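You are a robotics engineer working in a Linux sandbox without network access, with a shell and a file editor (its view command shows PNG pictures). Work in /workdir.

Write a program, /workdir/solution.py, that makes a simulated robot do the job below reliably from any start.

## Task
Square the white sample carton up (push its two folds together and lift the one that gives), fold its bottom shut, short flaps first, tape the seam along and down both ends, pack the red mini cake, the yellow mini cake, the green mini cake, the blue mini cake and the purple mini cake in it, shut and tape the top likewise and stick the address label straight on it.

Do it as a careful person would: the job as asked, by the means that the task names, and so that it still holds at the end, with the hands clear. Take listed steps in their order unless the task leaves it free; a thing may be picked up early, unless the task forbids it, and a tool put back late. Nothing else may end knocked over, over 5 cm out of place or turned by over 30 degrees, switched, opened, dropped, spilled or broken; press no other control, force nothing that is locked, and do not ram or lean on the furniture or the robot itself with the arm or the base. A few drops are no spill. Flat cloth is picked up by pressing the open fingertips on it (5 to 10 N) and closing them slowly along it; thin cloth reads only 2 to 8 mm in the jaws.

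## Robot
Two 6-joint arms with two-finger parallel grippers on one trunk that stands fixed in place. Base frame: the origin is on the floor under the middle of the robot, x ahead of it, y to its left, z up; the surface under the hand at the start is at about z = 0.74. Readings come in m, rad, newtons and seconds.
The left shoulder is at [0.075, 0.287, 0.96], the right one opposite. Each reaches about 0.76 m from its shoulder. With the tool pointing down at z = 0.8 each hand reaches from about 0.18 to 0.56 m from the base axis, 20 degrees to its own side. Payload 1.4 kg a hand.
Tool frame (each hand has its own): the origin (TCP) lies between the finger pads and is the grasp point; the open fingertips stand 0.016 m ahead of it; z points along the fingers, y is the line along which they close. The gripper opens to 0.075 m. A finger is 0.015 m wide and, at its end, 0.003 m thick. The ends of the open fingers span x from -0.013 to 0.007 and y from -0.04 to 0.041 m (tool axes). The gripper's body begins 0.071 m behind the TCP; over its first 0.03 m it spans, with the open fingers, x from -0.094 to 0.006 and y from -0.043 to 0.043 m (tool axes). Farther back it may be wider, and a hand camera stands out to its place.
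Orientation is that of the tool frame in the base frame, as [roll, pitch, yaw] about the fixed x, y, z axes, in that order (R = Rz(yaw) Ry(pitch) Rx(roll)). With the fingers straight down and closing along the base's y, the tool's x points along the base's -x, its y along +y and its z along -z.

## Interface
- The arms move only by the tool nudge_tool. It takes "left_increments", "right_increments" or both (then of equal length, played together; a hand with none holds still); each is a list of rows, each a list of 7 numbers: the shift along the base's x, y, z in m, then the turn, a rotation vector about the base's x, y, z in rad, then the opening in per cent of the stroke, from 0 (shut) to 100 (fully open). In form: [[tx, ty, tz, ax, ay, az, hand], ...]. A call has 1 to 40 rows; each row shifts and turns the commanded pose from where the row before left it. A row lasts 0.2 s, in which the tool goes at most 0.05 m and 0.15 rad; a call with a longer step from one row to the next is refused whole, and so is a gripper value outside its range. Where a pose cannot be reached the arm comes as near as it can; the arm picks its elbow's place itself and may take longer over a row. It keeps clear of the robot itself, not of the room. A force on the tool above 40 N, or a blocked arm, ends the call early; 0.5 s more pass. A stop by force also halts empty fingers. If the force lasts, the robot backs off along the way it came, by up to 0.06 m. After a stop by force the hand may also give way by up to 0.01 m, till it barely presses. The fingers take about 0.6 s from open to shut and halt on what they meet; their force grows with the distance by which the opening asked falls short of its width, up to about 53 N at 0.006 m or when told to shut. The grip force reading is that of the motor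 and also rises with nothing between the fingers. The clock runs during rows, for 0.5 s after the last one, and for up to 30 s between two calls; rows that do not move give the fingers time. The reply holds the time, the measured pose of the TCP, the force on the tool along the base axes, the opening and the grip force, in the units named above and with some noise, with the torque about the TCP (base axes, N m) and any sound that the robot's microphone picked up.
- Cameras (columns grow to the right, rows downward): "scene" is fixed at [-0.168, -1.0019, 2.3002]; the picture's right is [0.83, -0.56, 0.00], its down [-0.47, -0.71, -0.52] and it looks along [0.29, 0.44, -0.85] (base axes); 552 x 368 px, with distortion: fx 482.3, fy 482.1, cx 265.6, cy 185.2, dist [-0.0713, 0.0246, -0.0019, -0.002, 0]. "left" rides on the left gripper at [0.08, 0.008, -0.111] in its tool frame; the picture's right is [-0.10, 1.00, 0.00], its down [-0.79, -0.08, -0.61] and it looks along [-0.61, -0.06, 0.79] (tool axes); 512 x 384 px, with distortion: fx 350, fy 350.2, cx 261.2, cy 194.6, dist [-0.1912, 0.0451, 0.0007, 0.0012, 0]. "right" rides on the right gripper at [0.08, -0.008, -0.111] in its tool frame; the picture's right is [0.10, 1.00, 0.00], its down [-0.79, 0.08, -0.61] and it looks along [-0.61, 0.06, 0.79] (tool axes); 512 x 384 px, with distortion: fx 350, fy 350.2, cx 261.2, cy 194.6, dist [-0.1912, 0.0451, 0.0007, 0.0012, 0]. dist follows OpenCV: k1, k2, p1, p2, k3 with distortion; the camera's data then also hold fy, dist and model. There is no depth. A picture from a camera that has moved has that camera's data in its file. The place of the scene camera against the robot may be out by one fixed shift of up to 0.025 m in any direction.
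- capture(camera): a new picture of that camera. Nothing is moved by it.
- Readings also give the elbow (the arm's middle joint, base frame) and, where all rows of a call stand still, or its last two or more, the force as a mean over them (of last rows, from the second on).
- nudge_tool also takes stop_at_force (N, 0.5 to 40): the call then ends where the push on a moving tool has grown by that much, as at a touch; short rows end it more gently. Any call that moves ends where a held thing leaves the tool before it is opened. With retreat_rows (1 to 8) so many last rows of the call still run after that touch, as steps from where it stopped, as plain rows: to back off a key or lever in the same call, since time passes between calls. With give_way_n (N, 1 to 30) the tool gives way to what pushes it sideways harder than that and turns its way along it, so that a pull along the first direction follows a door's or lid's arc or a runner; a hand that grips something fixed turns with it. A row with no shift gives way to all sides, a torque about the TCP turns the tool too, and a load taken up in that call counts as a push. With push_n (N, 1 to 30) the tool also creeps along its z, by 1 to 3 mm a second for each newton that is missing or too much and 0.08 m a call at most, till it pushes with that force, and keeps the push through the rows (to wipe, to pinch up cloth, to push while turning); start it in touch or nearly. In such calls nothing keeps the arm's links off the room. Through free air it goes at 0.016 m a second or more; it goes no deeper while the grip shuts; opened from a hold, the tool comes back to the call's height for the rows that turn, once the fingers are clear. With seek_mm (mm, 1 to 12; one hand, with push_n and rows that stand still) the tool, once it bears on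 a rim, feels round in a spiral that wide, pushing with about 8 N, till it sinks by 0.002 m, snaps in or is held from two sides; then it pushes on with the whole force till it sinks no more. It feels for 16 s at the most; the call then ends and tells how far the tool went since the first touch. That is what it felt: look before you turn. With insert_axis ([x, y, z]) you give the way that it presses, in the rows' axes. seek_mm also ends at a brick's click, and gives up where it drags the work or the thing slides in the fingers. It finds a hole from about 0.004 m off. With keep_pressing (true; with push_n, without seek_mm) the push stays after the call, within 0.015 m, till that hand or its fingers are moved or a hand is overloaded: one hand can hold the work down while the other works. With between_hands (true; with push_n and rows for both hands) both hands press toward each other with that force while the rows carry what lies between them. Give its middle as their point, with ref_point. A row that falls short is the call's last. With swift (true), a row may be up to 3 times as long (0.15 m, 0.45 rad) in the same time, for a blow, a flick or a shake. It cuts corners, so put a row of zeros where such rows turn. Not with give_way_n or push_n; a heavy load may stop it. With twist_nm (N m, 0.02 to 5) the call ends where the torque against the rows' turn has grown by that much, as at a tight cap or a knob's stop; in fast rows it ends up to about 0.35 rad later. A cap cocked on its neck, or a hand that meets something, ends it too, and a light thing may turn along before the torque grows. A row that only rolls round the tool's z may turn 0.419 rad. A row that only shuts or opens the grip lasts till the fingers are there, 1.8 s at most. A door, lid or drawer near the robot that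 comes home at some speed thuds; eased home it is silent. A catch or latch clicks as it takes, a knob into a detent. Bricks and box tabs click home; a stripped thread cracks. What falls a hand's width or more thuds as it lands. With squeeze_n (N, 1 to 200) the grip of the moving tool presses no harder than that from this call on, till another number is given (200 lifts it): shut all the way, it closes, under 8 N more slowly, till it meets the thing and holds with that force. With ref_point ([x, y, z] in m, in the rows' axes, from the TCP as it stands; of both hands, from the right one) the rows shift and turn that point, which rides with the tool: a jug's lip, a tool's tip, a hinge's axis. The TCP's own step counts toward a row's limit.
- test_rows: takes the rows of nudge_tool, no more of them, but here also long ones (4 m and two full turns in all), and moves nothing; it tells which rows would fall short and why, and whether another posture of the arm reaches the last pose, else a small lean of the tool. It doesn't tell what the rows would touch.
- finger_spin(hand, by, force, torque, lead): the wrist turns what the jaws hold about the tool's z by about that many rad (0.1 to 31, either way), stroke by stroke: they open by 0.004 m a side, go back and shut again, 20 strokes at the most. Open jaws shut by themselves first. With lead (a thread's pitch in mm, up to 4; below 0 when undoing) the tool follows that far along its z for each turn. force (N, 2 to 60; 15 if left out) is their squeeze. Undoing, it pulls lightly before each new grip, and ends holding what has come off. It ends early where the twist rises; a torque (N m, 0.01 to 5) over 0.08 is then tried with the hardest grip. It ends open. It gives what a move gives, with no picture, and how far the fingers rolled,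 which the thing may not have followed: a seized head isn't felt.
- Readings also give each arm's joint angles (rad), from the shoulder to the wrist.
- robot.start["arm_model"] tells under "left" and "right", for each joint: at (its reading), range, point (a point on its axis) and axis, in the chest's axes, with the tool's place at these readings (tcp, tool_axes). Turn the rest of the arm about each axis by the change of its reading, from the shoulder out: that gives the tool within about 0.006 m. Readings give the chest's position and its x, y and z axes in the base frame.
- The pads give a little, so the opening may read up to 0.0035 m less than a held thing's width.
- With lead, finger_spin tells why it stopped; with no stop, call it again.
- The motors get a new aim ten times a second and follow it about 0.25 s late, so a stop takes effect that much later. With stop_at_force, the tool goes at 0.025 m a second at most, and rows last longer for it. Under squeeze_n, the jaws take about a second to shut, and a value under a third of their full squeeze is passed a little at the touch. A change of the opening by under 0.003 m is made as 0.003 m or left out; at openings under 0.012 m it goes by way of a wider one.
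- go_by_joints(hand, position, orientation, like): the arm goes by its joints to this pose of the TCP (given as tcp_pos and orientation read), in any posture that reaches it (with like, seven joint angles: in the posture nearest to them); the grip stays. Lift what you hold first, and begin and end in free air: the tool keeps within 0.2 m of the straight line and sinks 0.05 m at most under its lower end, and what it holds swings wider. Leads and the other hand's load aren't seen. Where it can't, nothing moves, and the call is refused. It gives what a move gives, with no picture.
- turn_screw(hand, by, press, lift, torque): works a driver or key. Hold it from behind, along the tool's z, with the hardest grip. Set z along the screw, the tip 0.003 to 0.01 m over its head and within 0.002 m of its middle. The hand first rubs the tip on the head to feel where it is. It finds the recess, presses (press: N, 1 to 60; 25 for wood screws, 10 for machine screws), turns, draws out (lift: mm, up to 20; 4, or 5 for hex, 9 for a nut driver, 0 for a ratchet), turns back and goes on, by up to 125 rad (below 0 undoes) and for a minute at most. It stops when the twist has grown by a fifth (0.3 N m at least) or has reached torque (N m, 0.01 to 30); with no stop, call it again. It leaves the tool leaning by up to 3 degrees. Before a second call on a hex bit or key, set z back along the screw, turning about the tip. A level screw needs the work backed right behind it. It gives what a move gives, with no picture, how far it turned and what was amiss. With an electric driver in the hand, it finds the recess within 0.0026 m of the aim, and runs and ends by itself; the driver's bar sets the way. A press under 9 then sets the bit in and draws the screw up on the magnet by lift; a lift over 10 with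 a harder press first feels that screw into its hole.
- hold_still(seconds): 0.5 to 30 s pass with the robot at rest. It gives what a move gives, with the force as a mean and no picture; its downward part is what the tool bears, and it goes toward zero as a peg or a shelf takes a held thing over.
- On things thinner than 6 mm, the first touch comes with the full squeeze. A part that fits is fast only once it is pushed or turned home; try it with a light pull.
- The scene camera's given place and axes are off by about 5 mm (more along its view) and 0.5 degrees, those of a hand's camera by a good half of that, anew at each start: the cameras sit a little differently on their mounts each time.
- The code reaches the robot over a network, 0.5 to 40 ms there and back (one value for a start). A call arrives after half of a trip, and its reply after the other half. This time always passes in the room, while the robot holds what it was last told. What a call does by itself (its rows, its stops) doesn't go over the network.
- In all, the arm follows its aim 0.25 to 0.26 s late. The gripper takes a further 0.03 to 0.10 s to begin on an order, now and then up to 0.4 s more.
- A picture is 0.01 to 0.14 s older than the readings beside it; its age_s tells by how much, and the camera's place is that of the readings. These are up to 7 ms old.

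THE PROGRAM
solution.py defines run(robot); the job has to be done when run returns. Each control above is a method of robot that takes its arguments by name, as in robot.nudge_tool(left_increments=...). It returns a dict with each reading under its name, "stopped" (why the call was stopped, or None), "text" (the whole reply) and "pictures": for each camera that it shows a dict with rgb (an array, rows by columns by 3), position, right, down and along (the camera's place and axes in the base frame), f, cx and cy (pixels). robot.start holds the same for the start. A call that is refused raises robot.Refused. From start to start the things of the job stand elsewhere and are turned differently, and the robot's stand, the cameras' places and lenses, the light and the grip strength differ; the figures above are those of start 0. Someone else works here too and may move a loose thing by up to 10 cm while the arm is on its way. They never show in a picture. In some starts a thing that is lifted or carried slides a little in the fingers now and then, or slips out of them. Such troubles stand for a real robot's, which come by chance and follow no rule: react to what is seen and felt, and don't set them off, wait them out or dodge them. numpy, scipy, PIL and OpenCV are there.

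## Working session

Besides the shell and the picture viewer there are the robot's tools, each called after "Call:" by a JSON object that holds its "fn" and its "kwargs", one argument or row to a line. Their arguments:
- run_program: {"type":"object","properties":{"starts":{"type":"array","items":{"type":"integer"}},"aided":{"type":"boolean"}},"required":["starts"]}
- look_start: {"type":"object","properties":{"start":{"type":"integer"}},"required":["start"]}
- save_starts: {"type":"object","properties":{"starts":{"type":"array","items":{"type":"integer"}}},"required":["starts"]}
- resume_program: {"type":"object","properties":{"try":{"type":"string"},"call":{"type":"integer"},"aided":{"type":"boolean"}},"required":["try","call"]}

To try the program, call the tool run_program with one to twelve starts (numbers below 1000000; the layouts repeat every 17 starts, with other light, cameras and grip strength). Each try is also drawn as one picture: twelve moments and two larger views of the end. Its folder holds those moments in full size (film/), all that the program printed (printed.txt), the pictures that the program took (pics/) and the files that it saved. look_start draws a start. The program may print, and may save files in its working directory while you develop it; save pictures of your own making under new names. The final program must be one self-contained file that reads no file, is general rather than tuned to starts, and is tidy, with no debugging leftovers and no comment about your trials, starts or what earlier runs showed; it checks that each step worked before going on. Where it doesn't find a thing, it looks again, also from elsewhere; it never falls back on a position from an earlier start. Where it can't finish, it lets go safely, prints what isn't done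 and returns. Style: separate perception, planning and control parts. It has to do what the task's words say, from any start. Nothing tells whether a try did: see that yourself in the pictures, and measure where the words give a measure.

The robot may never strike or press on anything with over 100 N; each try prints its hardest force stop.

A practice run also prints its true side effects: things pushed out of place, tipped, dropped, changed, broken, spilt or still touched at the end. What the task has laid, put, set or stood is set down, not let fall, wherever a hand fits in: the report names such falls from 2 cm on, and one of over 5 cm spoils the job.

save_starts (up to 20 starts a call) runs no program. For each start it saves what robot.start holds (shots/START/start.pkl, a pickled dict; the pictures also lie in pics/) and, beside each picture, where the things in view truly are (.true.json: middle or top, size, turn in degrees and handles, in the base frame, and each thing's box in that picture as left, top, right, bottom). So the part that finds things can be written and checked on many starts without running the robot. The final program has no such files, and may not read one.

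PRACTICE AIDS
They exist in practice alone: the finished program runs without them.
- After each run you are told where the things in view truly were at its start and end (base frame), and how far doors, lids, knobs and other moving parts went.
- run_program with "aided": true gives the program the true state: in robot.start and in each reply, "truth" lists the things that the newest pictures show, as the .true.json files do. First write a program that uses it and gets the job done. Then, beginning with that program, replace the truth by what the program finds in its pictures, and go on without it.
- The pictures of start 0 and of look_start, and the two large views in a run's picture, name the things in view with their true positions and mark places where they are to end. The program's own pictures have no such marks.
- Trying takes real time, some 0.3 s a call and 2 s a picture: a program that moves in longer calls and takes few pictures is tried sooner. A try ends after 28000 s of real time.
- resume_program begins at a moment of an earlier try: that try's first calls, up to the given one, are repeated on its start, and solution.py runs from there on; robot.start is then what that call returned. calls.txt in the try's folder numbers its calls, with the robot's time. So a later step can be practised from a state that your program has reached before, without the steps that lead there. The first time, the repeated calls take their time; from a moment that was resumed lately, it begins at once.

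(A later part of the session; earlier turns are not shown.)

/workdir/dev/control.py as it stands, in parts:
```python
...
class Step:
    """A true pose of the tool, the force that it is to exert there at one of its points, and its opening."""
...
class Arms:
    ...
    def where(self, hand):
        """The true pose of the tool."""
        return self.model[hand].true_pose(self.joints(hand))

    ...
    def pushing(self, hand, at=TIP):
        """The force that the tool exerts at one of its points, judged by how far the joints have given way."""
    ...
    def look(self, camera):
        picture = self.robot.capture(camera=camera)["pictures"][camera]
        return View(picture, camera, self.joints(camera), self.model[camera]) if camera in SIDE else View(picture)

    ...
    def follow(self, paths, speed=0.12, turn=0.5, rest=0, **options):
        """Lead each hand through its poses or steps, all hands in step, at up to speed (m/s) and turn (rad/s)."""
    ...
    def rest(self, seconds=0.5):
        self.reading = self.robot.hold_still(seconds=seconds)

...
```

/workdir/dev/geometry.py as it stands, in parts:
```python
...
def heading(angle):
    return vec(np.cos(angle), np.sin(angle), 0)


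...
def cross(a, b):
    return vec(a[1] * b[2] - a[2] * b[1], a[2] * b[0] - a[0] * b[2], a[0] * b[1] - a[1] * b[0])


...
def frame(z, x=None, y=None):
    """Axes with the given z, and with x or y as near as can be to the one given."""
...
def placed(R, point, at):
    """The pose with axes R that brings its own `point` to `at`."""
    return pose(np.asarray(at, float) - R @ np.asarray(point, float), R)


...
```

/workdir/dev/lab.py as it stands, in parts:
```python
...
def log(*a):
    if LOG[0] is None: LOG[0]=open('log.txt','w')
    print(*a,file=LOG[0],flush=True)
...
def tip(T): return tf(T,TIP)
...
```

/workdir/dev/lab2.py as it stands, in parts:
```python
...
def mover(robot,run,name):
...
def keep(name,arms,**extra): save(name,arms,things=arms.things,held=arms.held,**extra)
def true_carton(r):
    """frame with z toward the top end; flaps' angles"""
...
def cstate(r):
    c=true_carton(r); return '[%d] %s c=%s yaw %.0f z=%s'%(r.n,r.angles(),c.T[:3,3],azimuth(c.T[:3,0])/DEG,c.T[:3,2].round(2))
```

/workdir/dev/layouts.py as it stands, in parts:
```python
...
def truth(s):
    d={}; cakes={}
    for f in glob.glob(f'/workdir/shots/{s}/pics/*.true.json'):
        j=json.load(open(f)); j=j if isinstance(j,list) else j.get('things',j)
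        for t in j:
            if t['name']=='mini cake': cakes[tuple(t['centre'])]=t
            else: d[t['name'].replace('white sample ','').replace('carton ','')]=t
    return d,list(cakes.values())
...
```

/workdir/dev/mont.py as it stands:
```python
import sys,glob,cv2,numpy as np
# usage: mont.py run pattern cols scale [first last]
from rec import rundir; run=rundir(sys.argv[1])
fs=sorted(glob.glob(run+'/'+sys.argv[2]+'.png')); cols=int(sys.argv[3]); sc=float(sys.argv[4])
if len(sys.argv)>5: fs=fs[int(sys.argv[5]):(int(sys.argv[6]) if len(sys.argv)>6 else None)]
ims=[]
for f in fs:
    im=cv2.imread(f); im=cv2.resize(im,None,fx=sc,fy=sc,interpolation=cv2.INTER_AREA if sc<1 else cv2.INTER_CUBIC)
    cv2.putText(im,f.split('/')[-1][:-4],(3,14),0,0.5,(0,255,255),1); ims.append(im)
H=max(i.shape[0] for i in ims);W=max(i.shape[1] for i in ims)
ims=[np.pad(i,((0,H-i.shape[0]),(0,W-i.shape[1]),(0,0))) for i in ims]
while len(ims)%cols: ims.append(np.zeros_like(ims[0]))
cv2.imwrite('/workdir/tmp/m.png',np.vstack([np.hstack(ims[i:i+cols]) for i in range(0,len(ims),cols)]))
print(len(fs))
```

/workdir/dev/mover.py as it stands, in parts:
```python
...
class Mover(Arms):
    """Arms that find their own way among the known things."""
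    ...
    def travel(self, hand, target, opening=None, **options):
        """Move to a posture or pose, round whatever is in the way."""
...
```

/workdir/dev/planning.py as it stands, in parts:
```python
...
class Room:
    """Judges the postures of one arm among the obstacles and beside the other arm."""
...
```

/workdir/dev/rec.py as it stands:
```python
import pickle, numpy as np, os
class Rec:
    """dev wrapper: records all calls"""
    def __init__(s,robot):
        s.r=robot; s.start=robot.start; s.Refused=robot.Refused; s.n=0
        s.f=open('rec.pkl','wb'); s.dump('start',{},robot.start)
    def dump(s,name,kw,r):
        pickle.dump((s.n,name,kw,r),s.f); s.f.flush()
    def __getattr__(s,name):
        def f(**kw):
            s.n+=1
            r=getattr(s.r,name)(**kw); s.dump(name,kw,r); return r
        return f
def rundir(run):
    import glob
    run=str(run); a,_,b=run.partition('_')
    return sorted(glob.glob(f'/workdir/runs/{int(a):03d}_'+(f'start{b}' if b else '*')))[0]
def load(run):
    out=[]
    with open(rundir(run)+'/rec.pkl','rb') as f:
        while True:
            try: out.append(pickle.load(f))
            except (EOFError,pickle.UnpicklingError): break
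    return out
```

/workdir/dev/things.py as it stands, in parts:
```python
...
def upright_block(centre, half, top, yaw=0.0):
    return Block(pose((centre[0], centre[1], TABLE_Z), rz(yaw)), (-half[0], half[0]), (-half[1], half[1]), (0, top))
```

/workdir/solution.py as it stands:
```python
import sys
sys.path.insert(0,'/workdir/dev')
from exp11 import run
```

```bash
cd /workdir/dev; cat ../runs/023_start3/log.txt
```

```text
[142] kw=86.9 ltf=1.3 lw=93.1 rbf=0.2 rw=93.1 c=[ 0.374 -0.219  0.828] yaw -90 z=[ 1.   -0.01  0.  ]
down 0 -0.49 [ 0.422 -0.489  0.76 ] [-0.3 -0.4 -1.8] [-5.4  2.1  1.3]
down 0 -0.41 [ 0.418 -0.412  0.752] [0.4 0.2 1.5] [ 4.5 -2.4 -2.2]
down 0 -0.45 [ 0.422 -0.449  0.76 ] [-0.3 -0.3 -1.9] [-3.4  2.5  0.5]
down 15 -0.49 [ 0.42  -0.452  0.736] [ -1.2  -4.9 -13.8] [-3.2  7.7 13.6]
down 15 -0.41 [ 0.422 -0.444  0.737] [  0.6   5.3 -10.7] [ 1.4 -7.3 10.3]
down 15 -0.45 [ 0.421 -0.449  0.737] [ -0.3   0.1 -13.1] [-3.5  1.3 12.9]
flat side 0 -0.49 [ 0.421 -0.49   0.759] [ 1.  -0.2 -2.2] [-2.2  1.8  0.8]
flat side 0 -0.41 [ 0.419 -0.41   0.752] [-0.6 -0.1  1.9] [ 2.4 -1.8 -1.9]
flat side 0 -0.45 [ 0.421 -0.45   0.758] [ 1.  -0.2 -2.2] [-3.   2.8  2.2]
flat side 15 -0.49 [ 0.415 -0.451  0.74 ] [  0.3  -4.6 -18.1] [-0.1  8.1 17.3]
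flat side 15 -0.41 [ 0.415 -0.442  0.74 ] [ -0.8   5.4 -10.6] [ 0.7 -6.5 10.8]
flat side 15 -0.45 [ 0.413 -0.447  0.739] [  1.6  -0.2 -17. ] [-2.1  2.1 14.6]
back 0 -0.49 [ 0.423 -0.489  0.76 ] [-0.5  0.2 -1.3] [-6.4  4.3  1.1]
back 0 -0.41 [ 0.416 -0.412  0.75 ] [0.6 0.  1. ] [ 7.  -4.5 -2.2]
back 0 -0.45 [ 0.423 -0.447  0.76 ] [-0.5 -0.2 -1. ] [-5.7  4.4  1. ]
back 15 -0.49 [ 0.424 -0.458  0.736] [-0.9 -6.2 -9.9] [-5.7 11.1 10.1]
back 15 -0.41 [ 0.426 -0.451  0.737] [  0.9   5.8 -17.2] [ 1.9 -8.4 15.8]
back 15 -0.45 [ 0.424 -0.456  0.736] [ -0.    0.4 -13.3] [-4.1  3.  13.2]
open flat side 0 -0.49 [ 0.42  -0.489  0.759] [ 1.3 -0.3 -2.7] [-3.3  3.5  2.3]
open flat side 0 -0.41 [ 0.418 -0.409  0.754] [ 0.6 -0.2 -0.4] [ 3.  -1.7 -0.3]
open flat side 0 -0.45 [ 0.42  -0.449  0.759] [ 1.8 -0.3 -3.5] [-2.7  1.3  1.6]
open flat side 15 -0.49 [ 0.41  -0.451  0.744] [  3.1  -4.2 -22.5] [-4.2 10.4 22.7]
open flat side 15 -0.41 [ 0.408 -0.441  0.743] [  4.7   3.3 -20.3] [-3.2 -9.2 16.8]
open flat side 15 -0.45 [ 0.407 -0.447  0.739] [  3.8  -0.3 -20.6] [-3.8  3.7 18.5]
```

```bash
cd /workdir/dev; cat > exp12.py <<'EOF'
from lab2 import *
def run(robot):
    r,arms,_=mover(robot,'20_3','square'); arms.look('scene')
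    c=arms.things['carton']=true_carton(r); log(cstate(r))
    u=c.T[:3,0]; c0=c.T[:3,3]
    def S(h,dz,F,out=0):
        n=SIDE[h]*u; a,b,p=np.radians((45,20,0) if h=='left' else (42,10,0)); z=np.cos(a)*(np.cos(b)*cross(EZ,u)-np.sin(b)*EZ)+np.sin(a)*n
        return Step(placed(frame(z,x=n)@rz(p),TIP,c0-n*(.126+out)+dz*EZ),F*n)
    def show(tag):
        log(tag,r.n,[r.now.get(k,{}).get('centre') for k in ('left wall','right wall')],r.now.get('right wall',{}).get('now'),*[tip(arms.where(h)) for h in SIDE],*[arms.pushing(h).round(1) for h in SIDE])
    for h in SIDE: arms.travel(h,S(h,0,0,.03).T,STROKE)
    for F in (8,16):
        arms.follow({h:[S(h,0,0,.002),S(h,0,F)] for h in SIDE},speed=.05); arms.look('scene'); show(('sq',F))
        for dz in (.01,.02,.03,.04):
            arms.follow({h:[S(h,dz,F)] for h in SIDE},speed=.03); show(dz)
        arms.rest(3); show('3s')
        arms.look('left'); arms.look('right')
        arms.follow({h:[S(h,0,F),S(h,0,0),S(h,0,0,.01)] for h in SIDE},speed=.03); show('down')
EOF
sed -i 's/exp11/exp12/' ../solution.py; python dry.py exp12 20_3 141
```

```text
Traceback (most recent call last):
  File "/workdir/dev/dry.py", line 34, in <module>
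    d=Dry(sys.argv[2],int(sys.argv[3])); importlib.import_module(sys.argv[1]).run(d); print('dry ok, %.0f s'%d.t)
                                         ~~~~~~~~~~~~~~~~~~~~~~~~~~~~~~~~~~~~~~~~^^^
  File "/workdir/dev/exp12.py", line 11, in run
    for h in SIDE: arms.travel(h,S(h,0,0,.03).T,STROKE)
                   ~~~~~~~~~~~^^^^^^^^^^^^^^^^^^^^^^^^^
  File "/workdir/dev/mover.py", line 36, in travel
    return self.swing({hand: route}, None if opening is None else {hand: opening}, **options)
           ~~~~~~~~~~^^^^^^^^^^^^^^^^^^^^^^^^^^^^^^^^^^^^^^^^^^^^^^^^^^^^^^^^^^^^^^^^^^^^^^^^
  File "/workdir/dev/control.py", line 139, in swing
    return self.follow(paths, speed, turn)
           ~~~~~~~~~~~^^^^^^^^^^^^^^^^^^^^
  File "/workdir/dev/control.py", line 118, in follow
    d, sent = difference(a.T, b.T), difference(self.command_for(hand, a), self.command_for(hand, b))
                                                                          ~~~~~~~~~~~~~~~~^^^^^^^^^
  File "/workdir/dev/control.py", line 86, in command_for
    raise Failure("a pose is beyond the reach of the %s arm" % hand)
geometry.Failure: a pose is beyond the reach of the left arm
```

Call:
{"fn": "resume_program", "kwargs": {
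  "try": "020_start3",
  "call": 141,
  "aided": true
}}

```text
start 3: the program crashed; ended at 149 s after 1 calls; force stops 0; side effects: none; picture: runs/024_start3/film.png
truly, at the start (base frame, m): white sample carton middle [0.372, -0.214, 0.742], turned -88.0 degrees; mini cake middle [0.294, 0.19, 0.76], turned 18.0 degrees; white sample carton inside top [0.327, -0.216, 0.828], turned -88.0 degrees; mini cake middle [0.327, 0.031, 0.76], turned -106.0 degrees; mini cake middle [0.42, -0.016, 0.76], turned -171.0 degrees; mini cake middle [0.541, -0.087, 0.76], turned 9.0 degrees; mini cake middle [0.376, 0.221, 0.76], turned -108.0 degrees; address label middle [0.537, 0.071, 0.815], turned -88.0 degrees; white sample carton left bottom flap middle [0.28, -0.183, 0.749], turned to 0.0 degrees (shut 90.0, open 0.0); white sample carton left wall middle [0.37, -0.179, 0.749], turned to 2.0 degrees (shut 90.0, open 0.0); white sample carton front bottom flap middle [0.278, -0.218, 0.742], turned to 0.0 degrees (shut 90.0, open 0.0); white sample carton left top flap middle [0.46, -0.175, 0.749], turned to 0.0 degrees (shut 90.0, open 0.0); white sample carton front top flap middle [0.465, -0.21, 0.742], turned to 0.0 degrees (shut 90.0, open 0.0); white sample carton back bottom flap middle [0.285, -0.388, 0.752], turned to 0.0 degrees (shut 90.0, open 0.0); white sample carton back wall middle [0.379, -0.384, 0.752], turned to 178.0 degrees (shut 90.0, open 0.0); white sample carton right bottom flap middle [0.29, -0.423, 0.745], turned to -0.0 degrees (shut 90.0, open 0.0)
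truly, at the end (base frame, m): white sample carton middle [0.374, -0.223, 0.742], turned -90.0 degrees; mini cake middle [0.294, 0.19, 0.76], turned 18.0 degrees; mini cake middle [0.327, 0.031, 0.76], turned -106.0 degrees; mini cake middle [0.42, -0.014, 0.76], turned -170.0 degrees; mini cake middle [0.541, -0.087, 0.76], turned 9.0 degrees; mini cake middle [0.376, 0.221, 0.76], turned -108.0 degrees; address label middle [0.537, 0.071, 0.815], turned -88.0 degrees; white sample carton right wall middle [0.373, -0.34, 0.829], turned to 93.1 degrees (shut 90.0, open 0.0); white sample carton right top flap middle [0.463, -0.341, 0.828], turned to 0.0 degrees (shut 90.0, open 0.0); white sample carton right bottom flap middle [0.283, -0.34, 0.828], turned to 0.2 degrees (shut 90.0, open 0.0); label feeder middle [0.563, 0.072, 0.777], turned -88.0 degrees; white sample carton left wall middle [0.374, -0.097, 0.828], turned to 93.1 degrees (shut 90.0, open 0.0); red tape gun middle [0.459, -0.624, 0.769], turned 12.0 degrees; white sample carton back wall middle [0.374, -0.214, 0.915], turned to 86.9 degrees (shut 90.0, open 0.0); white sample carton left top flap middle [0.464, -0.098, 0.829], turned to 1.3 degrees (shut 90.0, open 0.0); white sample carton left bottom flap middle [0.285, -0.096, 0.828], turned to -0.0 degrees (shut 90.0, open 0.0)
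truly, parts that move: white sample carton left bottom flap turns from 90 (shut) to 0 (open) degrees: 0 at the start, 0 to 0 on the way, -0 at the end; white sample carton left wall turns from 90 (shut) to 0 (open) degrees: 2 at the start, 2 to 105.2 on the way, 93.1 at the end; white sample carton front bottom flap turns from 90 (shut) to 0 (open) degrees: 0 at the start, 0 to 0.5 on the way, 0.5 at the end; white sample carton left top flap turns from 90 (shut) to 0 (open) degrees: 0 at the start, 0 to 1.3 on the way, 1.3 at the end; white sample carton front top flap turns from 90 (shut) to 0 (open) degrees: 0 at the start, 0 to 0 on the way, 0 at the end; white sample carton back bottom flap turns from 90 (shut) to 0 (open) degrees: 0 at the start, 0 to 0 on the way, 0 at the end; white sample carton back wall turns from 90 (shut) to 0 (open) degrees: 178 at the start, 74.8 to 178 on the way, 86.9 at the end; white sample carton right bottom flap turns from 90 (shut) to 0 (open) degrees: -0 at the start, -0 to 0.2 on the way, 0.2 at the end
Traceback (most recent call last):
  File "/workdir/dev/exp12.py", line 11, in run
    for h in SIDE: arms.travel(h,S(h,0,0,.03).T,STROKE)
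                   ~~~~~~~~~~~^^^^^^^^^^^^^^^^^^^^^^^^^
  File "/workdir/dev/mover.py", line 36, in travel
    return self.swing({hand: route}, None if opening is None else {hand: opening}, **options)
           ~~~~~~~~~~^^^^^^^^^^^^^^^^^^^^^^^^^^^^^^^^^^^^^^^^^^^^^^^^^^^^^^^^^^^^^^^^^^^^^^^^
  File "/workdir/dev/control.py", line 139, in swing
    return self.follow(paths, speed, turn)
           ~~~~~~~~~~~^^^^^^^^^^^^^^^^^^^^
  File "/workdir/dev/control.py", line 118, in follow
    d, sent = difference(a.T, b.T), difference(self.command_for(hand, a), self.command_for(hand, b))
                                                                          ~~~~~~~~~~~~~~~~^^^^^^^^^
  File "/workdir/dev/control.py", line 86, in command_for
    raise Failure("a pose is beyond the reach of the %s arm" % hand)
geometry.Failure: a pose is beyond the reach of the left arm
```

```bash
cd /workdir/dev; cat ../runs/024_start3/log.txt; python mont.py 24 'pics/*t' 4 0.75 -4
```

```text
[142] kw=86.9 ltf=1.3 lw=93.1 rbf=0.2 rw=93.1 c=[ 0.374 -0.219  0.828] yaw -90 z=[ 1.   -0.01  0.  ]Traceback (most recent call last):
  File "/workdir/dev/mont.py", line 10, in <module>
    H=max(i.shape[0] for i in ims);W=max(i.shape[1] for i in ims)
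ValueError: max() iterable argument is empty
```

View /workdir/tmp/m.png

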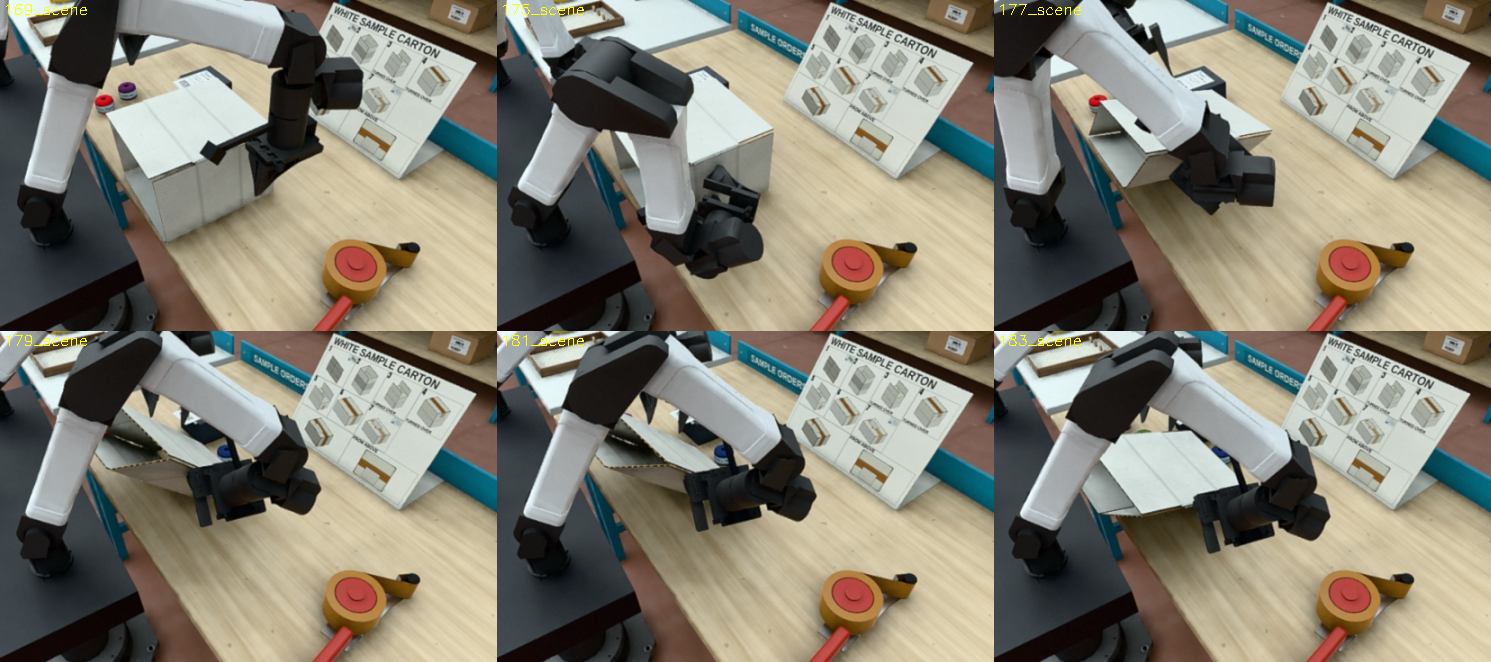

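```bash
cd /workdir/dev; sed -i "s/(45,20,0) if h=='left' else (42,10,0)/(55,35,180) if h=='left' else (40,10,0)/" exp12.py; python dry.py exp12 20_3 141 2>&1 | tail -1
```

```text
dry ok, 31 s
```

Call:
{"fn": "resume_program", "kwargs": {
  "try": "020_start3",
  "call": 141,
  "aided": true
}}

```text
start 3: the program ran to its end; ended at 181 s after 23 calls; force stops 0; side effects: none; picture: runs/025_start3/film.png
truly, at the start (base frame, m): white sample carton middle [0.372, -0.214, 0.742], turned -88.0 degrees; mini cake middle [0.294, 0.19, 0.76], turned 18.0 degrees; white sample carton inside top [0.327, -0.216, 0.828], turned -88.0 degrees; mini cake middle [0.327, 0.031, 0.76], turned -106.0 degrees; mini cake middle [0.42, -0.016, 0.76], turned -171.0 degrees; mini cake middle [0.541, -0.087, 0.76], turned 9.0 degrees; mini cake middle [0.376, 0.221, 0.76], turned -108.0 degrees; address label middle [0.537, 0.071, 0.815], turned -88.0 degrees; white sample carton left bottom flap middle [0.28, -0.183, 0.749], turned to 0.0 degrees (shut 90.0, open 0.0); white sample carton left wall middle [0.37, -0.179, 0.749], turned to 2.0 degrees (shut 90.0, open 0.0); white sample carton front bottom flap middle [0.278, -0.218, 0.742], turned to 0.0 degrees (shut 90.0, open 0.0); white sample carton left top flap middle [0.46, -0.175, 0.749], turned to 0.0 degrees (shut 90.0, open 0.0); white sample carton front top flap middle [0.465, -0.21, 0.742], turned to 0.0 degrees (shut 90.0, open 0.0); white sample carton back bottom flap middle [0.285, -0.388, 0.752], turned to 0.0 degrees (shut 90.0, open 0.0); white sample carton back wall middle [0.379, -0.384, 0.752], turned to 178.0 degrees (shut 90.0, open 0.0); white sample carton right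 bottom flap middle [0.29, -0.423, 0.745], turned to -0.0 degrees (shut 90.0, open 0.0)
truly, at the end (base frame, m): white sample carton middle [0.374, -0.216, 0.742], turned -91.0 degrees; address label middle [0.537, 0.071, 0.815], turned -88.0 degrees; white sample carton right wall middle [0.372, -0.338, 0.829], turned to 89.7 degrees (shut 90.0, open 0.0); white sample carton left wall middle [0.375, -0.095, 0.829], turned to 89.7 degrees (shut 90.0, open 0.0); white sample carton right bottom flap middle [0.282, -0.337, 0.828], turned to 0.2 degrees (shut 90.0, open 0.0); white sample carton left bottom flap middle [0.285, -0.094, 0.829], turned to -0.0 degrees (shut 90.0, open 0.0); white sample carton left top flap middle [0.465, -0.097, 0.829], turned to 1.3 degrees (shut 90.0, open 0.0); white sample carton right top flap middle [0.462, -0.339, 0.828], turned to 0.0 degrees (shut 90.0, open 0.0); white sample carton back wall middle [0.374, -0.217, 0.915], turned to 90.3 degrees (shut 90.0, open 0.0); white sample carton back bottom flap middle [0.28, -0.216, 0.915], turned to 0.0 degrees (shut 90.0, open 0.0); white sample carton front bottom flap middle [0.28, -0.215, 0.742], turned to 0.4 degrees (shut 90.0, open 0.0); white sample carton back top flap middle [0.467, -0.218, 0.915], turned to 0.5 degrees (shut 90.0, open 0.0); label feeder middle [0.563, 0.072, 0.777], turned -88.0 degrees; red tape gun middle [0.459, -0.624, 0.769], turned 12.0 degrees
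truly, parts that move: white sample carton left bottom flap turns from 90 (shut) to 0 (open) degrees: 0 at the start, 0 to 0 on the way, -0 at the end; white sample carton left wall turns from 90 (shut) to 0 (open) degrees: 2 at the start, 2 to 105.2 on the way, 89.7 at the end; white sample carton front bottom flap turns from 90 (shut) to 0 (open) degrees: 0 at the start, 0 to 0.5 on the way, 0.4 at the end; white sample carton left top flap turns from 90 (shut) to 0 (open) degrees: 0 at the start, 0 to 1.3 on the way, 1.3 at the end; white sample carton front top flap turns from 90 (shut) to 0 (open) degrees: 0 at the start, 0 to 0 on the way, 0 at the end; white sample carton back bottom flap turns from 90 (shut) to 0 (open) degrees: 0 at the start, 0 to 0 on the way, 0 at the end; white sample carton back wall turns from 90 (shut) to 0 (open) degrees: 178 at the start, 74.8 to 178 on the way, 90.3 at the end; white sample carton right bottom flap turns from 90 (shut) to 0 (open) degrees: -0 at the start, -0 to 0.2 on the way, 0.2 at the end
```

```bash
cd /workdir/dev; cat ../runs/025_start3/log.txt; python mont.py 25 'pics/*t' 4 0.75 -4
```

```text
[142] kw=86.9 ltf=1.3 lw=93.1 rbf=0.2 rw=93.1 c=[ 0.374 -0.219  0.828] yaw -90 z=[ 1.   -0.01  0.  ]
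('sq', 8) 146 [[0.374, -0.096, 0.829], [0.374, -0.34, 0.829]] 90.2 [ 0.372 -0.095  0.832] [ 0.372 -0.345  0.832] [ 1.6 -8.8 -0.9] [2.6 8.9 0. ]
0.01 147 [[0.375, -0.095, 0.829], [0.373, -0.339, 0.829]] 89.9 [ 0.371 -0.094  0.831] [ 0.371 -0.344  0.839] [-1.1 -5.6  1.2] [2.8 8.7 0.3]
0.02 148 [[0.375, -0.095, 0.829], [0.373, -0.339, 0.829]] 89.9 [ 0.372 -0.094  0.841] [ 0.372 -0.344  0.849] [-2.1 -4.6  1.7] [1.9 8.3 0.1]
0.03 149 [[0.375, -0.095, 0.829], [0.373, -0.339, 0.829]] 90.0 [ 0.372 -0.094  0.851] [ 0.372 -0.344  0.86 ] [-2.3 -4.4  1.8] [2.2 8.4 0.2]
0.04 150 [[0.375, -0.095, 0.829], [0.373, -0.339, 0.829]] 90.0 [ 0.372 -0.094  0.86 ] [ 0.372 -0.344  0.87 ] [-2.6 -4.1  1.9] [2.3 8.5 0.2]
3s 151 [[0.375, -0.095, 0.829], [0.373, -0.339, 0.829]] 90.0 [ 0.372 -0.094  0.86 ] [ 0.372 -0.344  0.869] [-2.4 -4.2  1.8] [2.4 8.5 0.2]
down 154 [[0.375, -0.094, 0.829], [0.373, -0.338, 0.829]] 90.0 [ 0.374 -0.082  0.823] [ 0.373 -0.354  0.828] [-1.6  1.7  1.4] [ 0.6 -0.5  0.7]
('sq', 16) 156 [[0.375, -0.096, 0.829], [0.374, -0.339, 0.829]] 89.7 [ 0.369 -0.097  0.829] [ 0.37  -0.342  0.832] [  1.5 -16.3  -0.4] [ 1.2 15.7 -0.3]
0.01 157 [[0.375, -0.095, 0.829], [0.372, -0.338, 0.829]] 89.9 [ 0.368 -0.096  0.829] [ 0.369 -0.341  0.841] [ -1.5 -12.7   1.7] [ 2.6 15.8  0.6]
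0.02 158 [[0.375, -0.095, 0.829], [0.372, -0.339, 0.829]] 90.0 [ 0.369 -0.096  0.84 ] [ 0.369 -0.341  0.849] [ -1.8 -12.5   1.8] [ 3.9 15.9  1.5]
0.03 159 [[0.375, -0.095, 0.829], [0.372, -0.339, 0.829]] 90.0 [ 0.369 -0.096  0.851] [ 0.37  -0.342  0.859] [ -1.8 -12.4   1.7] [ 4.5 15.9  1.8]
0.04 160 [[0.375, -0.095, 0.829], [0.372, -0.339, 0.829]] 90.1 [ 0.37  -0.096  0.862] [ 0.37  -0.341  0.869] [ -1.8 -12.5   1.7] [ 2.9 15.6  1. ]
3s 161 [[0.375, -0.095, 0.829], [0.372, -0.339, 0.829]] 90.1 [ 0.37  -0.096  0.862] [ 0.37  -0.341  0.868] [ -1.8 -12.5   1.7] [ 3.  15.6  1.1]
down 164 [[0.375, -0.095, 0.829], [0.372, -0.338, 0.829]] 89.7 [ 0.374 -0.084  0.826] [ 0.373 -0.354  0.828] [-0.9  1.4  0.8] [-1.1 -0.4  0.1]
4
```

View /workdir/tmp/m.png

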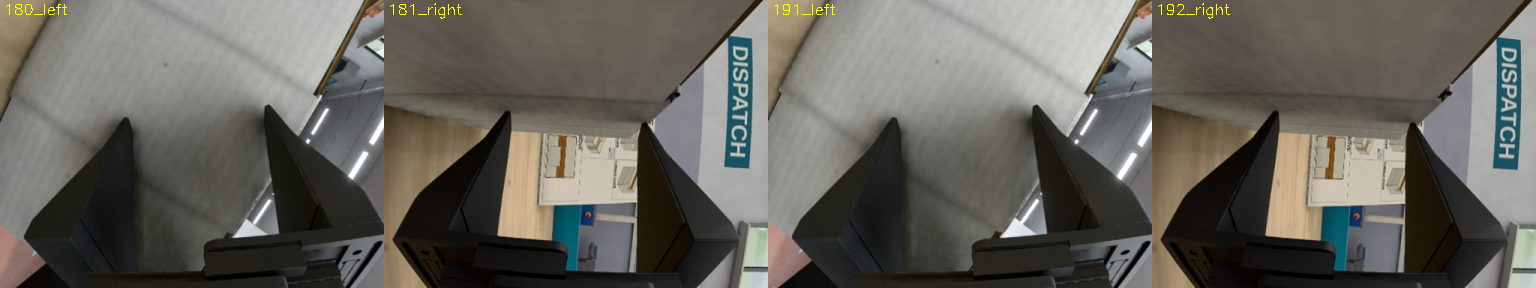

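```bash
cd /workdir/dev; cat > exp13.py <<'EOF'
from lab2 import *
def run(robot):
    r,arms,_=mover(robot,'6_3','survey'); arms.look('scene')
    h='right'
    for name,z,x,op in (('down',vec(0,0,-1),-EX,0),('down open',vec(0,0,-1),-EX,STROKE),('down half',vec(0,0,-1),-EX,.03),('flat 15',vec(.27,0,-1),-EX,0),('flat 40',vec(.84,0,-1),-EX,0),('back 15',vec(-.27,0,-1),-EX,0),
            ('side 15',vec(0,.27,-1),-EX,0),('side 45',vec(0,1,-1),-EX,0)):
        c=r.truth['back wall']['centre']
        T=lambda y,zz=.7545: placed(frame(z,x=x),TIP,(c[0],c[1]+y,zz))
        arms.travel(h,T(0,.78),op)
        arms.go(h,Step(T(0)),Step(T(0),-15*EZ),speed=.05); out=[]
        for y in (-.04,.04,0):
            arms.go(h,Step(T(y),-15*EZ),speed=.04); out+=['%.0f'%(1000*(tip(arms.where(h))[1]-c[1])),'F %.1f'%arms.pushing(h)[1],'c %.0f |'%(1000*(r.now.get('back wall',{}).get('centre',[0,np.nan])[1]-c[1]))]
        log(name,*out)
        arms.go(h,T(0),T(0,.78))
EOF
sed -i 's/exp12/exp13/' ../solution.py; python dry.py exp13 6_3 51 2>&1 | tail -1
```

```text
dry ok, 87 s
```

Call:
{"fn": "resume_program", "kwargs": {
  "try": "006_start3",
  "call": 51,
  "aided": true
}}

```text
start 3: the program ran to its end; ended at 126 s after 49 calls; force stops 0; side effects: so carton back is still touched; picture: runs/026_start3/film.png
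truly, at the start (base frame, m): white sample carton middle [0.372, -0.214, 0.742], turned -88.0 degrees; mini cake middle [0.294, 0.19, 0.76], turned 18.0 degrees; white sample carton inside top [0.327, -0.216, 0.828], turned -88.0 degrees; mini cake middle [0.327, 0.031, 0.76], turned -106.0 degrees; mini cake middle [0.42, -0.016, 0.76], turned -171.0 degrees; mini cake middle [0.541, -0.087, 0.76], turned 9.0 degrees; mini cake middle [0.376, 0.221, 0.76], turned -108.0 degrees; address label middle [0.537, 0.071, 0.815], turned -88.0 degrees; white sample carton left bottom flap middle [0.28, -0.183, 0.749], turned to 0.0 degrees (shut 90.0, open 0.0); white sample carton left wall middle [0.37, -0.179, 0.749], turned to 2.0 degrees (shut 90.0, open 0.0); white sample carton front bottom flap middle [0.278, -0.218, 0.742], turned to 0.0 degrees (shut 90.0, open 0.0); white sample carton left top flap middle [0.46, -0.175, 0.749], turned to 0.0 degrees (shut 90.0, open 0.0); white sample carton front top flap middle [0.465, -0.21, 0.742], turned to 0.0 degrees (shut 90.0, open 0.0); white sample carton back bottom flap middle [0.285, -0.388, 0.752], turned to 0.0 degrees (shut 90.0, open 0.0); white sample carton back wall middle [0.379, -0.384, 0.752], turned to 178.0 degrees (shut 90.0, open 0.0); white sample carton right bottom flap middle [0.29, -0.423, 0.745], turned to -0.0 degrees (shut 90.0, open 0.0)
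truly, at the end (base frame, m): mini cake middle [0.294, 0.19, 0.76], turned 18.0 degrees; white sample carton inside top [0.356, -0.181, 0.829], turned -132.0 degrees; mini cake middle [0.327, 0.031, 0.76], turned -106.0 degrees; mini cake middle [0.42, -0.016, 0.76], turned -171.0 degrees; mini cake middle [0.561, -0.098, 0.76], turned 36.0 degrees; mini cake middle [0.376, 0.221, 0.76], turned -108.0 degrees; address label middle [0.537, 0.071, 0.815], turned -88.0 degrees; white sample carton right wall middle [0.253, -0.364, 0.745], turned to 2.0 degrees (shut 90.0, open 0.0); white sample carton back wall middle [0.276, -0.338, 0.751], turned to 178.0 degrees (shut 90.0, open 0.0); white sample carton right bottom flap middle [0.186, -0.305, 0.745], turned to 0.1 degrees (shut 90.0, open 0.0); white sample carton back bottom flap middle [0.206, -0.276, 0.751], turned to 0.0 degrees (shut 90.0, open 0.0); white sample carton right top flap middle [0.32, -0.424, 0.745], turned to -0.0 degrees (shut 90.0, open 0.0); white sample carton back top flap middle [0.346, -0.4, 0.751], turned to 0.4 degrees (shut 90.0, open 0.0); white sample carton front bottom flap middle [0.319, -0.149, 0.742], turned to 0.0 degrees (shut 90.0, open 0.0); white sample carton left wall middle [0.412, -0.185, 0.749], turned to 2.0 degrees (shut 90.0, open 0.0); white sample carton left bottom flap middle [0.345, -0.125, 0.749], turned to 0.0 degrees (shut 90.0, open 0.0)
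truly, parts that move: white sample carton left bottom flap turns from 90 (shut) to 0 (open) degrees: 0 at the start, 0 to 0 on the way, 0 at the end; white sample carton left wall turns from 90 (shut) to 0 (open) degrees: 2 at the start, 2 to 2 on the way, 2 at the end; white sample carton front bottom flap turns from 90 (shut) to 0 (open) degrees: 0 at the start, 0 to 0 on the way, 0 at the end; white sample carton left top flap turns from 90 (shut) to 0 (open) degrees: 0 at the start, 0 to 0 on the way, 0 at the end; white sample carton front top flap turns from 90 (shut) to 0 (open) degrees: 0 at the start, 0 to 0 on the way, 0 at the end; white sample carton back bottom flap turns from 90 (shut) to 0 (open) degrees: 0 at the start, 0 to 0 on the way, 0 at the end; white sample carton back wall turns from 90 (shut) to 0 (open) degrees: 178 at the start, 178 to 178 on the way, 178 at the end; white sample carton right bottom flap turns from 90 (shut) to 0 (open) degrees: -0 at the start, -0 to 0.1 on the way, 0.1 at the end
```

```bash
cd /workdir/dev; cat ../runs/026_start3/log.txt
```

```text
down -9 F -4.5 c -6 | 13 F 4.8 c 10 | 8 F -1.2 c 10 |
down open -17 F -3.2 c -12 | 17 F 3.6 c 15 | 12 F -1.7 c 15 |
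down half -12 F -4.2 c -6 | 14 F 4.4 c 13 | 9 F -1.2 c 13 |
flat 15 -6 F -5.1 c -2 | 10 F 5.3 c 7 | 6 F -0.7 c 7 |
TEXT 78 right hand out of reach, approached as far as the arm can: row 8 (row 8: the arm would meet the robot's body; short by 0.015 m and 0.052 rad)
TEXT 79 right hand out of reach, approached as far as the arm can: row 1 (row 1: the arm would meet the robot's body; short by 0.014 m and 0.052 rad)
TEXT 80 right hand out of reach, approached as far as the arm can: row 1 (row 1: the arm would meet the robot's body; short by 0.018 m and 0.052 rad)
TEXT 81 right hand out of reach, approached as far as the arm can: row 1 (row 1: the arm would meet the robot's body; short by 0.015 m and 0.052 rad)
flat 40 1 F -0.1 c -1 | 1 F -0.1 c -1 | 1 F -0.1 c -1 |
back 15 3 F -7.6 c 1 | 11 F 6.7 c 2 | 8 F -0.2 c 2 |
side 15 4 F -10.1 c -1 | 11 F 5.9 c -1 | 7 F -1.4 c -1 |
side 45 -14 F -13.3 c -1 | 14 F 6.6 c 0 | 10 F -7.7 c -1 |
```

```bash
cd /workdir/dev; cat > exp13.py <<'EOF'
from lab2 import *
def run(robot):
    r,arms,_=mover(robot,'6_3','survey'); arms.look('scene')
    h='right'; arms.things['carton']=[upright_block((.372,-.3),(.14,.21),.014)]
    for name,wall,t,sx,op in (('down','left wall',0,-1,STROKE),('flat 35','back wall',35,-1,STROKE),('flat 50','back wall',50,-1,STROKE),('back 35','back wall',35,1,STROKE),('flat 50','left wall',50,-1,STROKE)):
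        c=r.truth[wall]['centre']; z=vec(0,np.sin(t*DEG),-np.cos(t*DEG))
        T=lambda y,zz=c[2]+.003: placed(frame(z,x=sx*EY),TIP,(c[0],c[1]+y,zz))
        arms.travel(h,T(0,.79),op)
        arms.go(h,Step(T(0)),Step(T(0),-15*EZ),speed=.05); out=[]
        for y in (-.04,.04,0):
            arms.go(h,Step(T(y),-15*EZ),speed=.04); out+=['%.0f'%(1000*(tip(arms.where(h))[1]-c[1])),'F %.1f'%arms.pushing(h)[1],'c %.0f |'%(1000*(r.now.get(wall,{}).get('centre',[0,np.nan])[1]-c[1]))]
        log(name,wall,*out,tip(arms.where(h))[2]-c[2])
        arms.go(h,T(0),T(0,.79))
EOF
python dry.py exp13 6_3 51 2>&1 | tail -1
```

```text
geometry.Failure: a pose is beyond the reach of the right arm
```

```bash
cd /workdir/dev; grep -v TEXT ../tmp/dry/log.txt; python - <<'EOF'
s=open('exp13.py').read()
s=s.replace("z=vec(0,np.sin(t*DEG),-np.cos(t*DEG))","d=heading(55*DEG); z=d*np.sin(t*DEG)-EZ*np.cos(t*DEG)").replace("x=sx*EY","x=sx*d").replace("('back 35','back wall',35,1,STROKE)","('back 35','back wall',-35,-1,STROKE)")
s=s.replace("d=heading(55*DEG);","d=heading((55 if t>=0 else -100)*DEG);")
open('exp13.py','w').write(s)
EOF
python dry.py exp13 6_3 51 2>&1 | tail -1;  grep -v TEXT ../tmp/dry/log.txt
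```

```text
down left wall -37 F 0.2 c nan | 38 F 0.2 c nan | 0 F 0.2 c nan | -0.021844615164213432
dry ok, 66 s
down left wall -37 F 0.2 c nan | 38 F 0.2 c nan | 0 F 0.2 c nan | -0.022028351695136728
flat 35 back wall -41 F 0.2 c 0 | 35 F 0.3 c 0 | -3 F 0.2 c 0 | -0.02385572008028547
flat 50 back wall -49 F 0.2 c 0 | 30 F 0.4 c 0 | -9 F 0.3 c 0 | -0.031229610578042077
back 35 back wall -65 F 0.1 c 0 | 16 F 0.3 c 0 | -25 F 0.2 c 0 | -0.04275234751588208
flat 50 left wall -59 F 1.2 c nan | 4 F 1.3 c nan | -26 F 1.3 c nan | -0.04073060398626138
```

Call:
{"fn": "resume_program", "kwargs": {
  "try": "006_start3",
  "call": 51,
  "aided": true
}}

```text
start 3: the program ran to its end; ended at 109 s after 31 calls; force stops 0; side effects: none; picture: runs/027_start3/film.png
truly, at the start (base frame, m): white sample carton middle [0.372, -0.214, 0.742], turned -88.0 degrees; mini cake middle [0.294, 0.19, 0.76], turned 18.0 degrees; white sample carton inside top [0.327, -0.216, 0.828], turned -88.0 degrees; mini cake middle [0.327, 0.031, 0.76], turned -106.0 degrees; mini cake middle [0.42, -0.016, 0.76], turned -171.0 degrees; mini cake middle [0.541, -0.087, 0.76], turned 9.0 degrees; mini cake middle [0.376, 0.221, 0.76], turned -108.0 degrees; address label middle [0.537, 0.071, 0.815], turned -88.0 degrees; white sample carton left bottom flap middle [0.28, -0.183, 0.749], turned to 0.0 degrees (shut 90.0, open 0.0); white sample carton left wall middle [0.37, -0.179, 0.749], turned to 2.0 degrees (shut 90.0, open 0.0); white sample carton front bottom flap middle [0.278, -0.218, 0.742], turned to 0.0 degrees (shut 90.0, open 0.0); white sample carton left top flap middle [0.46, -0.175, 0.749], turned to 0.0 degrees (shut 90.0, open 0.0); white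 sample carton front top flap middle [0.465, -0.21, 0.742], turned to 0.0 degrees (shut 90.0, open 0.0); white sample carton back bottom flap middle [0.285, -0.388, 0.752], turned to 0.0 degrees (shut 90.0, open 0.0); white sample carton back wall middle [0.379, -0.384, 0.752], turned to 178.0 degrees (shut 90.0, open 0.0); white sample carton right bottom flap middle [0.29, -0.423, 0.745], turned to -0.0 degrees (shut 90.0, open 0.0)
truly, at the end (base frame, m): mini cake middle [0.294, 0.19, 0.76], turned 18.0 degrees; white sample carton inside top [0.336, -0.192, 0.828], turned -90.0 degrees; mini cake middle [0.327, 0.031, 0.76], turned -106.0 degrees; mini cake middle [0.42, -0.016, 0.76], turned -171.0 degrees; mini cake middle [0.545, -0.086, 0.76], turned 8.0 degrees; mini cake middle [0.376, 0.221, 0.76], turned -108.0 degrees; address label middle [0.537, 0.071, 0.815], turned -88.0 degrees; white sample carton left wall middle [0.381, -0.157, 0.749], turned to 2.0 degrees (shut 90.0, open 0.0); white sample carton left bottom flap middle [0.291, -0.156, 0.749], turned to 0.0 degrees (shut 90.0, open 0.0); white sample carton front bottom flap middle [0.287, -0.191, 0.742], turned to 0.0 degrees (shut 90.0, open 0.0); white sample carton left top flap middle [0.471, -0.157, 0.749], turned to 0.0 degrees (shut 90.0, open 0.0); white sample carton front top flap middle [0.474, -0.193, 0.742], turned to 0.0 degrees (shut 90.0, open 0.0); white sample carton back wall middle [0.379, -0.362, 0.752], turned to 178.0 degrees (shut 90.0, open 0.0); white sample carton back bottom flap middle [0.285, -0.361, 0.752], turned to 0.0 degrees (shut 90.0, open 0.0); white sample carton back top flap middle [0.473, -0.362, 0.752], turned to 0.0 degrees (shut 90.0, open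 0.0); white sample carton right wall middle [0.379, -0.397, 0.745], turned to 2.0 degrees (shut 90.0, open 0.0)
truly, parts that move: white sample carton left bottom flap turns from 90 (shut) to 0 (open) degrees: 0 at the start, 0 to 0 on the way, 0 at the end; white sample carton left wall turns from 90 (shut) to 0 (open) degrees: 2 at the start, 2 to 2 on the way, 2 at the end; white sample carton front bottom flap turns from 90 (shut) to 0 (open) degrees: 0 at the start, 0 to 0 on the way, 0 at the end; white sample carton left top flap turns from 90 (shut) to 0 (open) degrees: 0 at the start, 0 to 0 on the way, 0 at the end; white sample carton front top flap turns from 90 (shut) to 0 (open) degrees: 0 at the start, 0 to 0 on the way, 0 at the end; white sample carton back bottom flap turns from 90 (shut) to 0 (open) degrees: 0 at the start, 0 to 0 on the way, 0 at the end; white sample carton back wall turns from 90 (shut) to 0 (open) degrees: 178 at the start, 178 to 178 on the way, 178 at the end; white sample carton right bottom flap turns from 90 (shut) to 0 (open) degrees: -0 at the start, -0 to -0 on the way, 0 at the end
```

```bash
cd /workdir/dev; cat ../runs/027_start3/log.txt
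```

```text
down left wall -9 F -4.2 c -5 | 14 F 3.7 c 10 | 10 F -1.2 c 10 | -0.0008946233045707963
flat 35 back wall -15 F -4.2 c -7 | -3 F 7.2 c -2 | -7 F 1.5 c -2 | -0.0009147624324612469
flat 50 back wall -41 F -0.1 c -1 | 40 F 1.0 c -1 | 1 F 0.2 c -1 | 0.0005247145710066681
back 35 back wall -26 F -4.9 c -16 | 8 F 9.1 c 15 | 3 F -2.5 c 16 | -0.0022535955585407663
flat 50 left wall -40 F -1.2 c 0 | 35 F 1.2 c 0 | -1 F -1.3 c 0 | 0.0007844731568555918
```

```bash
cd /workdir
cd dev; sed -n 14,40p layouts.py; python - <<'EOF'
from layouts import *
for s in range(17):
    d,c=truth(s)
    g=d.get('red tape gun'); f=d.get('label feeder'); l=d.get('address label'); k=d.get('carton')
    print(s,'carton',k and (k['centre'][:2],k['yaw']),'gun',g and (g['centre'][:2],g['yaw']),'label',l and (l['centre'][:2],l['yaw']),'feeder',f and f['centre'][:2],len(c))
EOF
```

```text
    st=pickle.load(open(f'/workdir/shots/{s}/start.pkl','rb')); v=View(st['pictures']['scene'])
    step=.004; g=plane_grid(pose((0,0,.745)),(0,1.0),(-.9,.5),step); im=v.sample(v.rgb,v.project(g)).copy()
    px=lambda p:(int((p[1]+.9)/step),int(p[0]/step))
    d,ck=truth(s)
    for k in np.arange(0,1,.1): cv2.line(im,px((k,-.9)),px((k,-.87)),(0,0,0)); cv2.line(im,px((k,-.01)),px((k,.01)),(0,0,0))
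    for n in ('label feeder','red tape gun','carton'):
        if n in d:
            t=d[n]; a=heading(t['yaw']*DEG); b=cross(EZ,a); c=vec(*t['centre']); L,W=t['size'][:2]
            if n=='carton': c=c+.085*a; L,W=.41,.27
            cv2.polylines(im,[np.array([px(c+i*L/2*a+j*W/2*b) for i,j in ((1,1),(1,-1),(-1,-1),(-1,1))])],1,(255,0,255))
    for t in ck: cv2.circle(im,px(t['centre']),7,(0,0,255))
    for y in (.3,-.3): cv2.circle(im,px((.06,y)),5,(0,255,0),-1)
    im=im[::-1,::-1,::-1].copy(); cv2.putText(im,str(s),(3,16),0,.6,(0,255,255),2); ims.append(im)
  ims+=[ims[0]*0]*3
  cv2.imwrite('../tmp/m.png',np.vstack([np.hstack(ims[i:i+5]) for i in range(0,20,5)]))
0 carton ([0.352, -0.234], -110.0) gun None label ([0.555, -0.042], -113.0) feeder [0.579, -0.052] 5
1 carton None gun None label ([0.712, 0.004], -69.0) feeder None 5
2 carton ([0.429, -0.158], -62.0) gun None label ([0.599, 0.064], -105.0) feeder None 5
3 carton ([0.372, -0.214], -88.0) gun None label ([0.537, 0.071], -88.0) feeder None 5
4 carton ([0.49, -0.233], -90.0) gun None label ([0.611, 0.07], -92.0) feeder None 5
5 carton ([0.549, -0.247], -110.0) gun None label ([0.673, -0.009], -82.0) feeder None 5
6 carton ([0.376, -0.136], -96.0) gun ([0.363, -0.562], 4.0) label ([0.537, 0.115], -96.0) feeder [0.563, 0.112] 5
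7 carton None gun None label ([0.631, 0.083], -91.0) feeder None 5
8 carton ([0.396, -0.335], -112.0) gun None label ([0.577, 0.021], -122.0) feeder None 5
9 carton ([0.408, -0.235], -82.0) gun None label ([0.567, 0.132], -62.0) feeder [0.59, 0.144] 5
10 carton ([0.434, -0.293], -46.0) gun None label ([0.558, 0.041], -101.0) feeder None 5
11 carton ([0.56, -0.272], -117.0) gun None label ([0.657, 0.004], -111.0) feeder None 5
12 carton ([0.446, -0.323], -95.0) gun None label ([0.603, -0.071], -95.0) feeder None 5
13 carton ([0.473, -0.188], -48.0) gun None label ([0.604, 0.176], -66.0) feeder None 5
14 carton ([0.502, -0.12], -71.0) gun None label ([0.689, 0.163], -47.0) feeder None 5
15 carton ([0.312, -0.197], -97.0) gun None label ([0.463, 0.167], -81.0) feeder [0.489, 0.171] 5
16 carton ([0.49, -0.29], -87.0) gun None label ([0.589, 0.03], -69.0) feeder [0.613, 0.039] 5
```

```bash
cd /workdir/dev; python layouts.py
```

```text
(no output)
```

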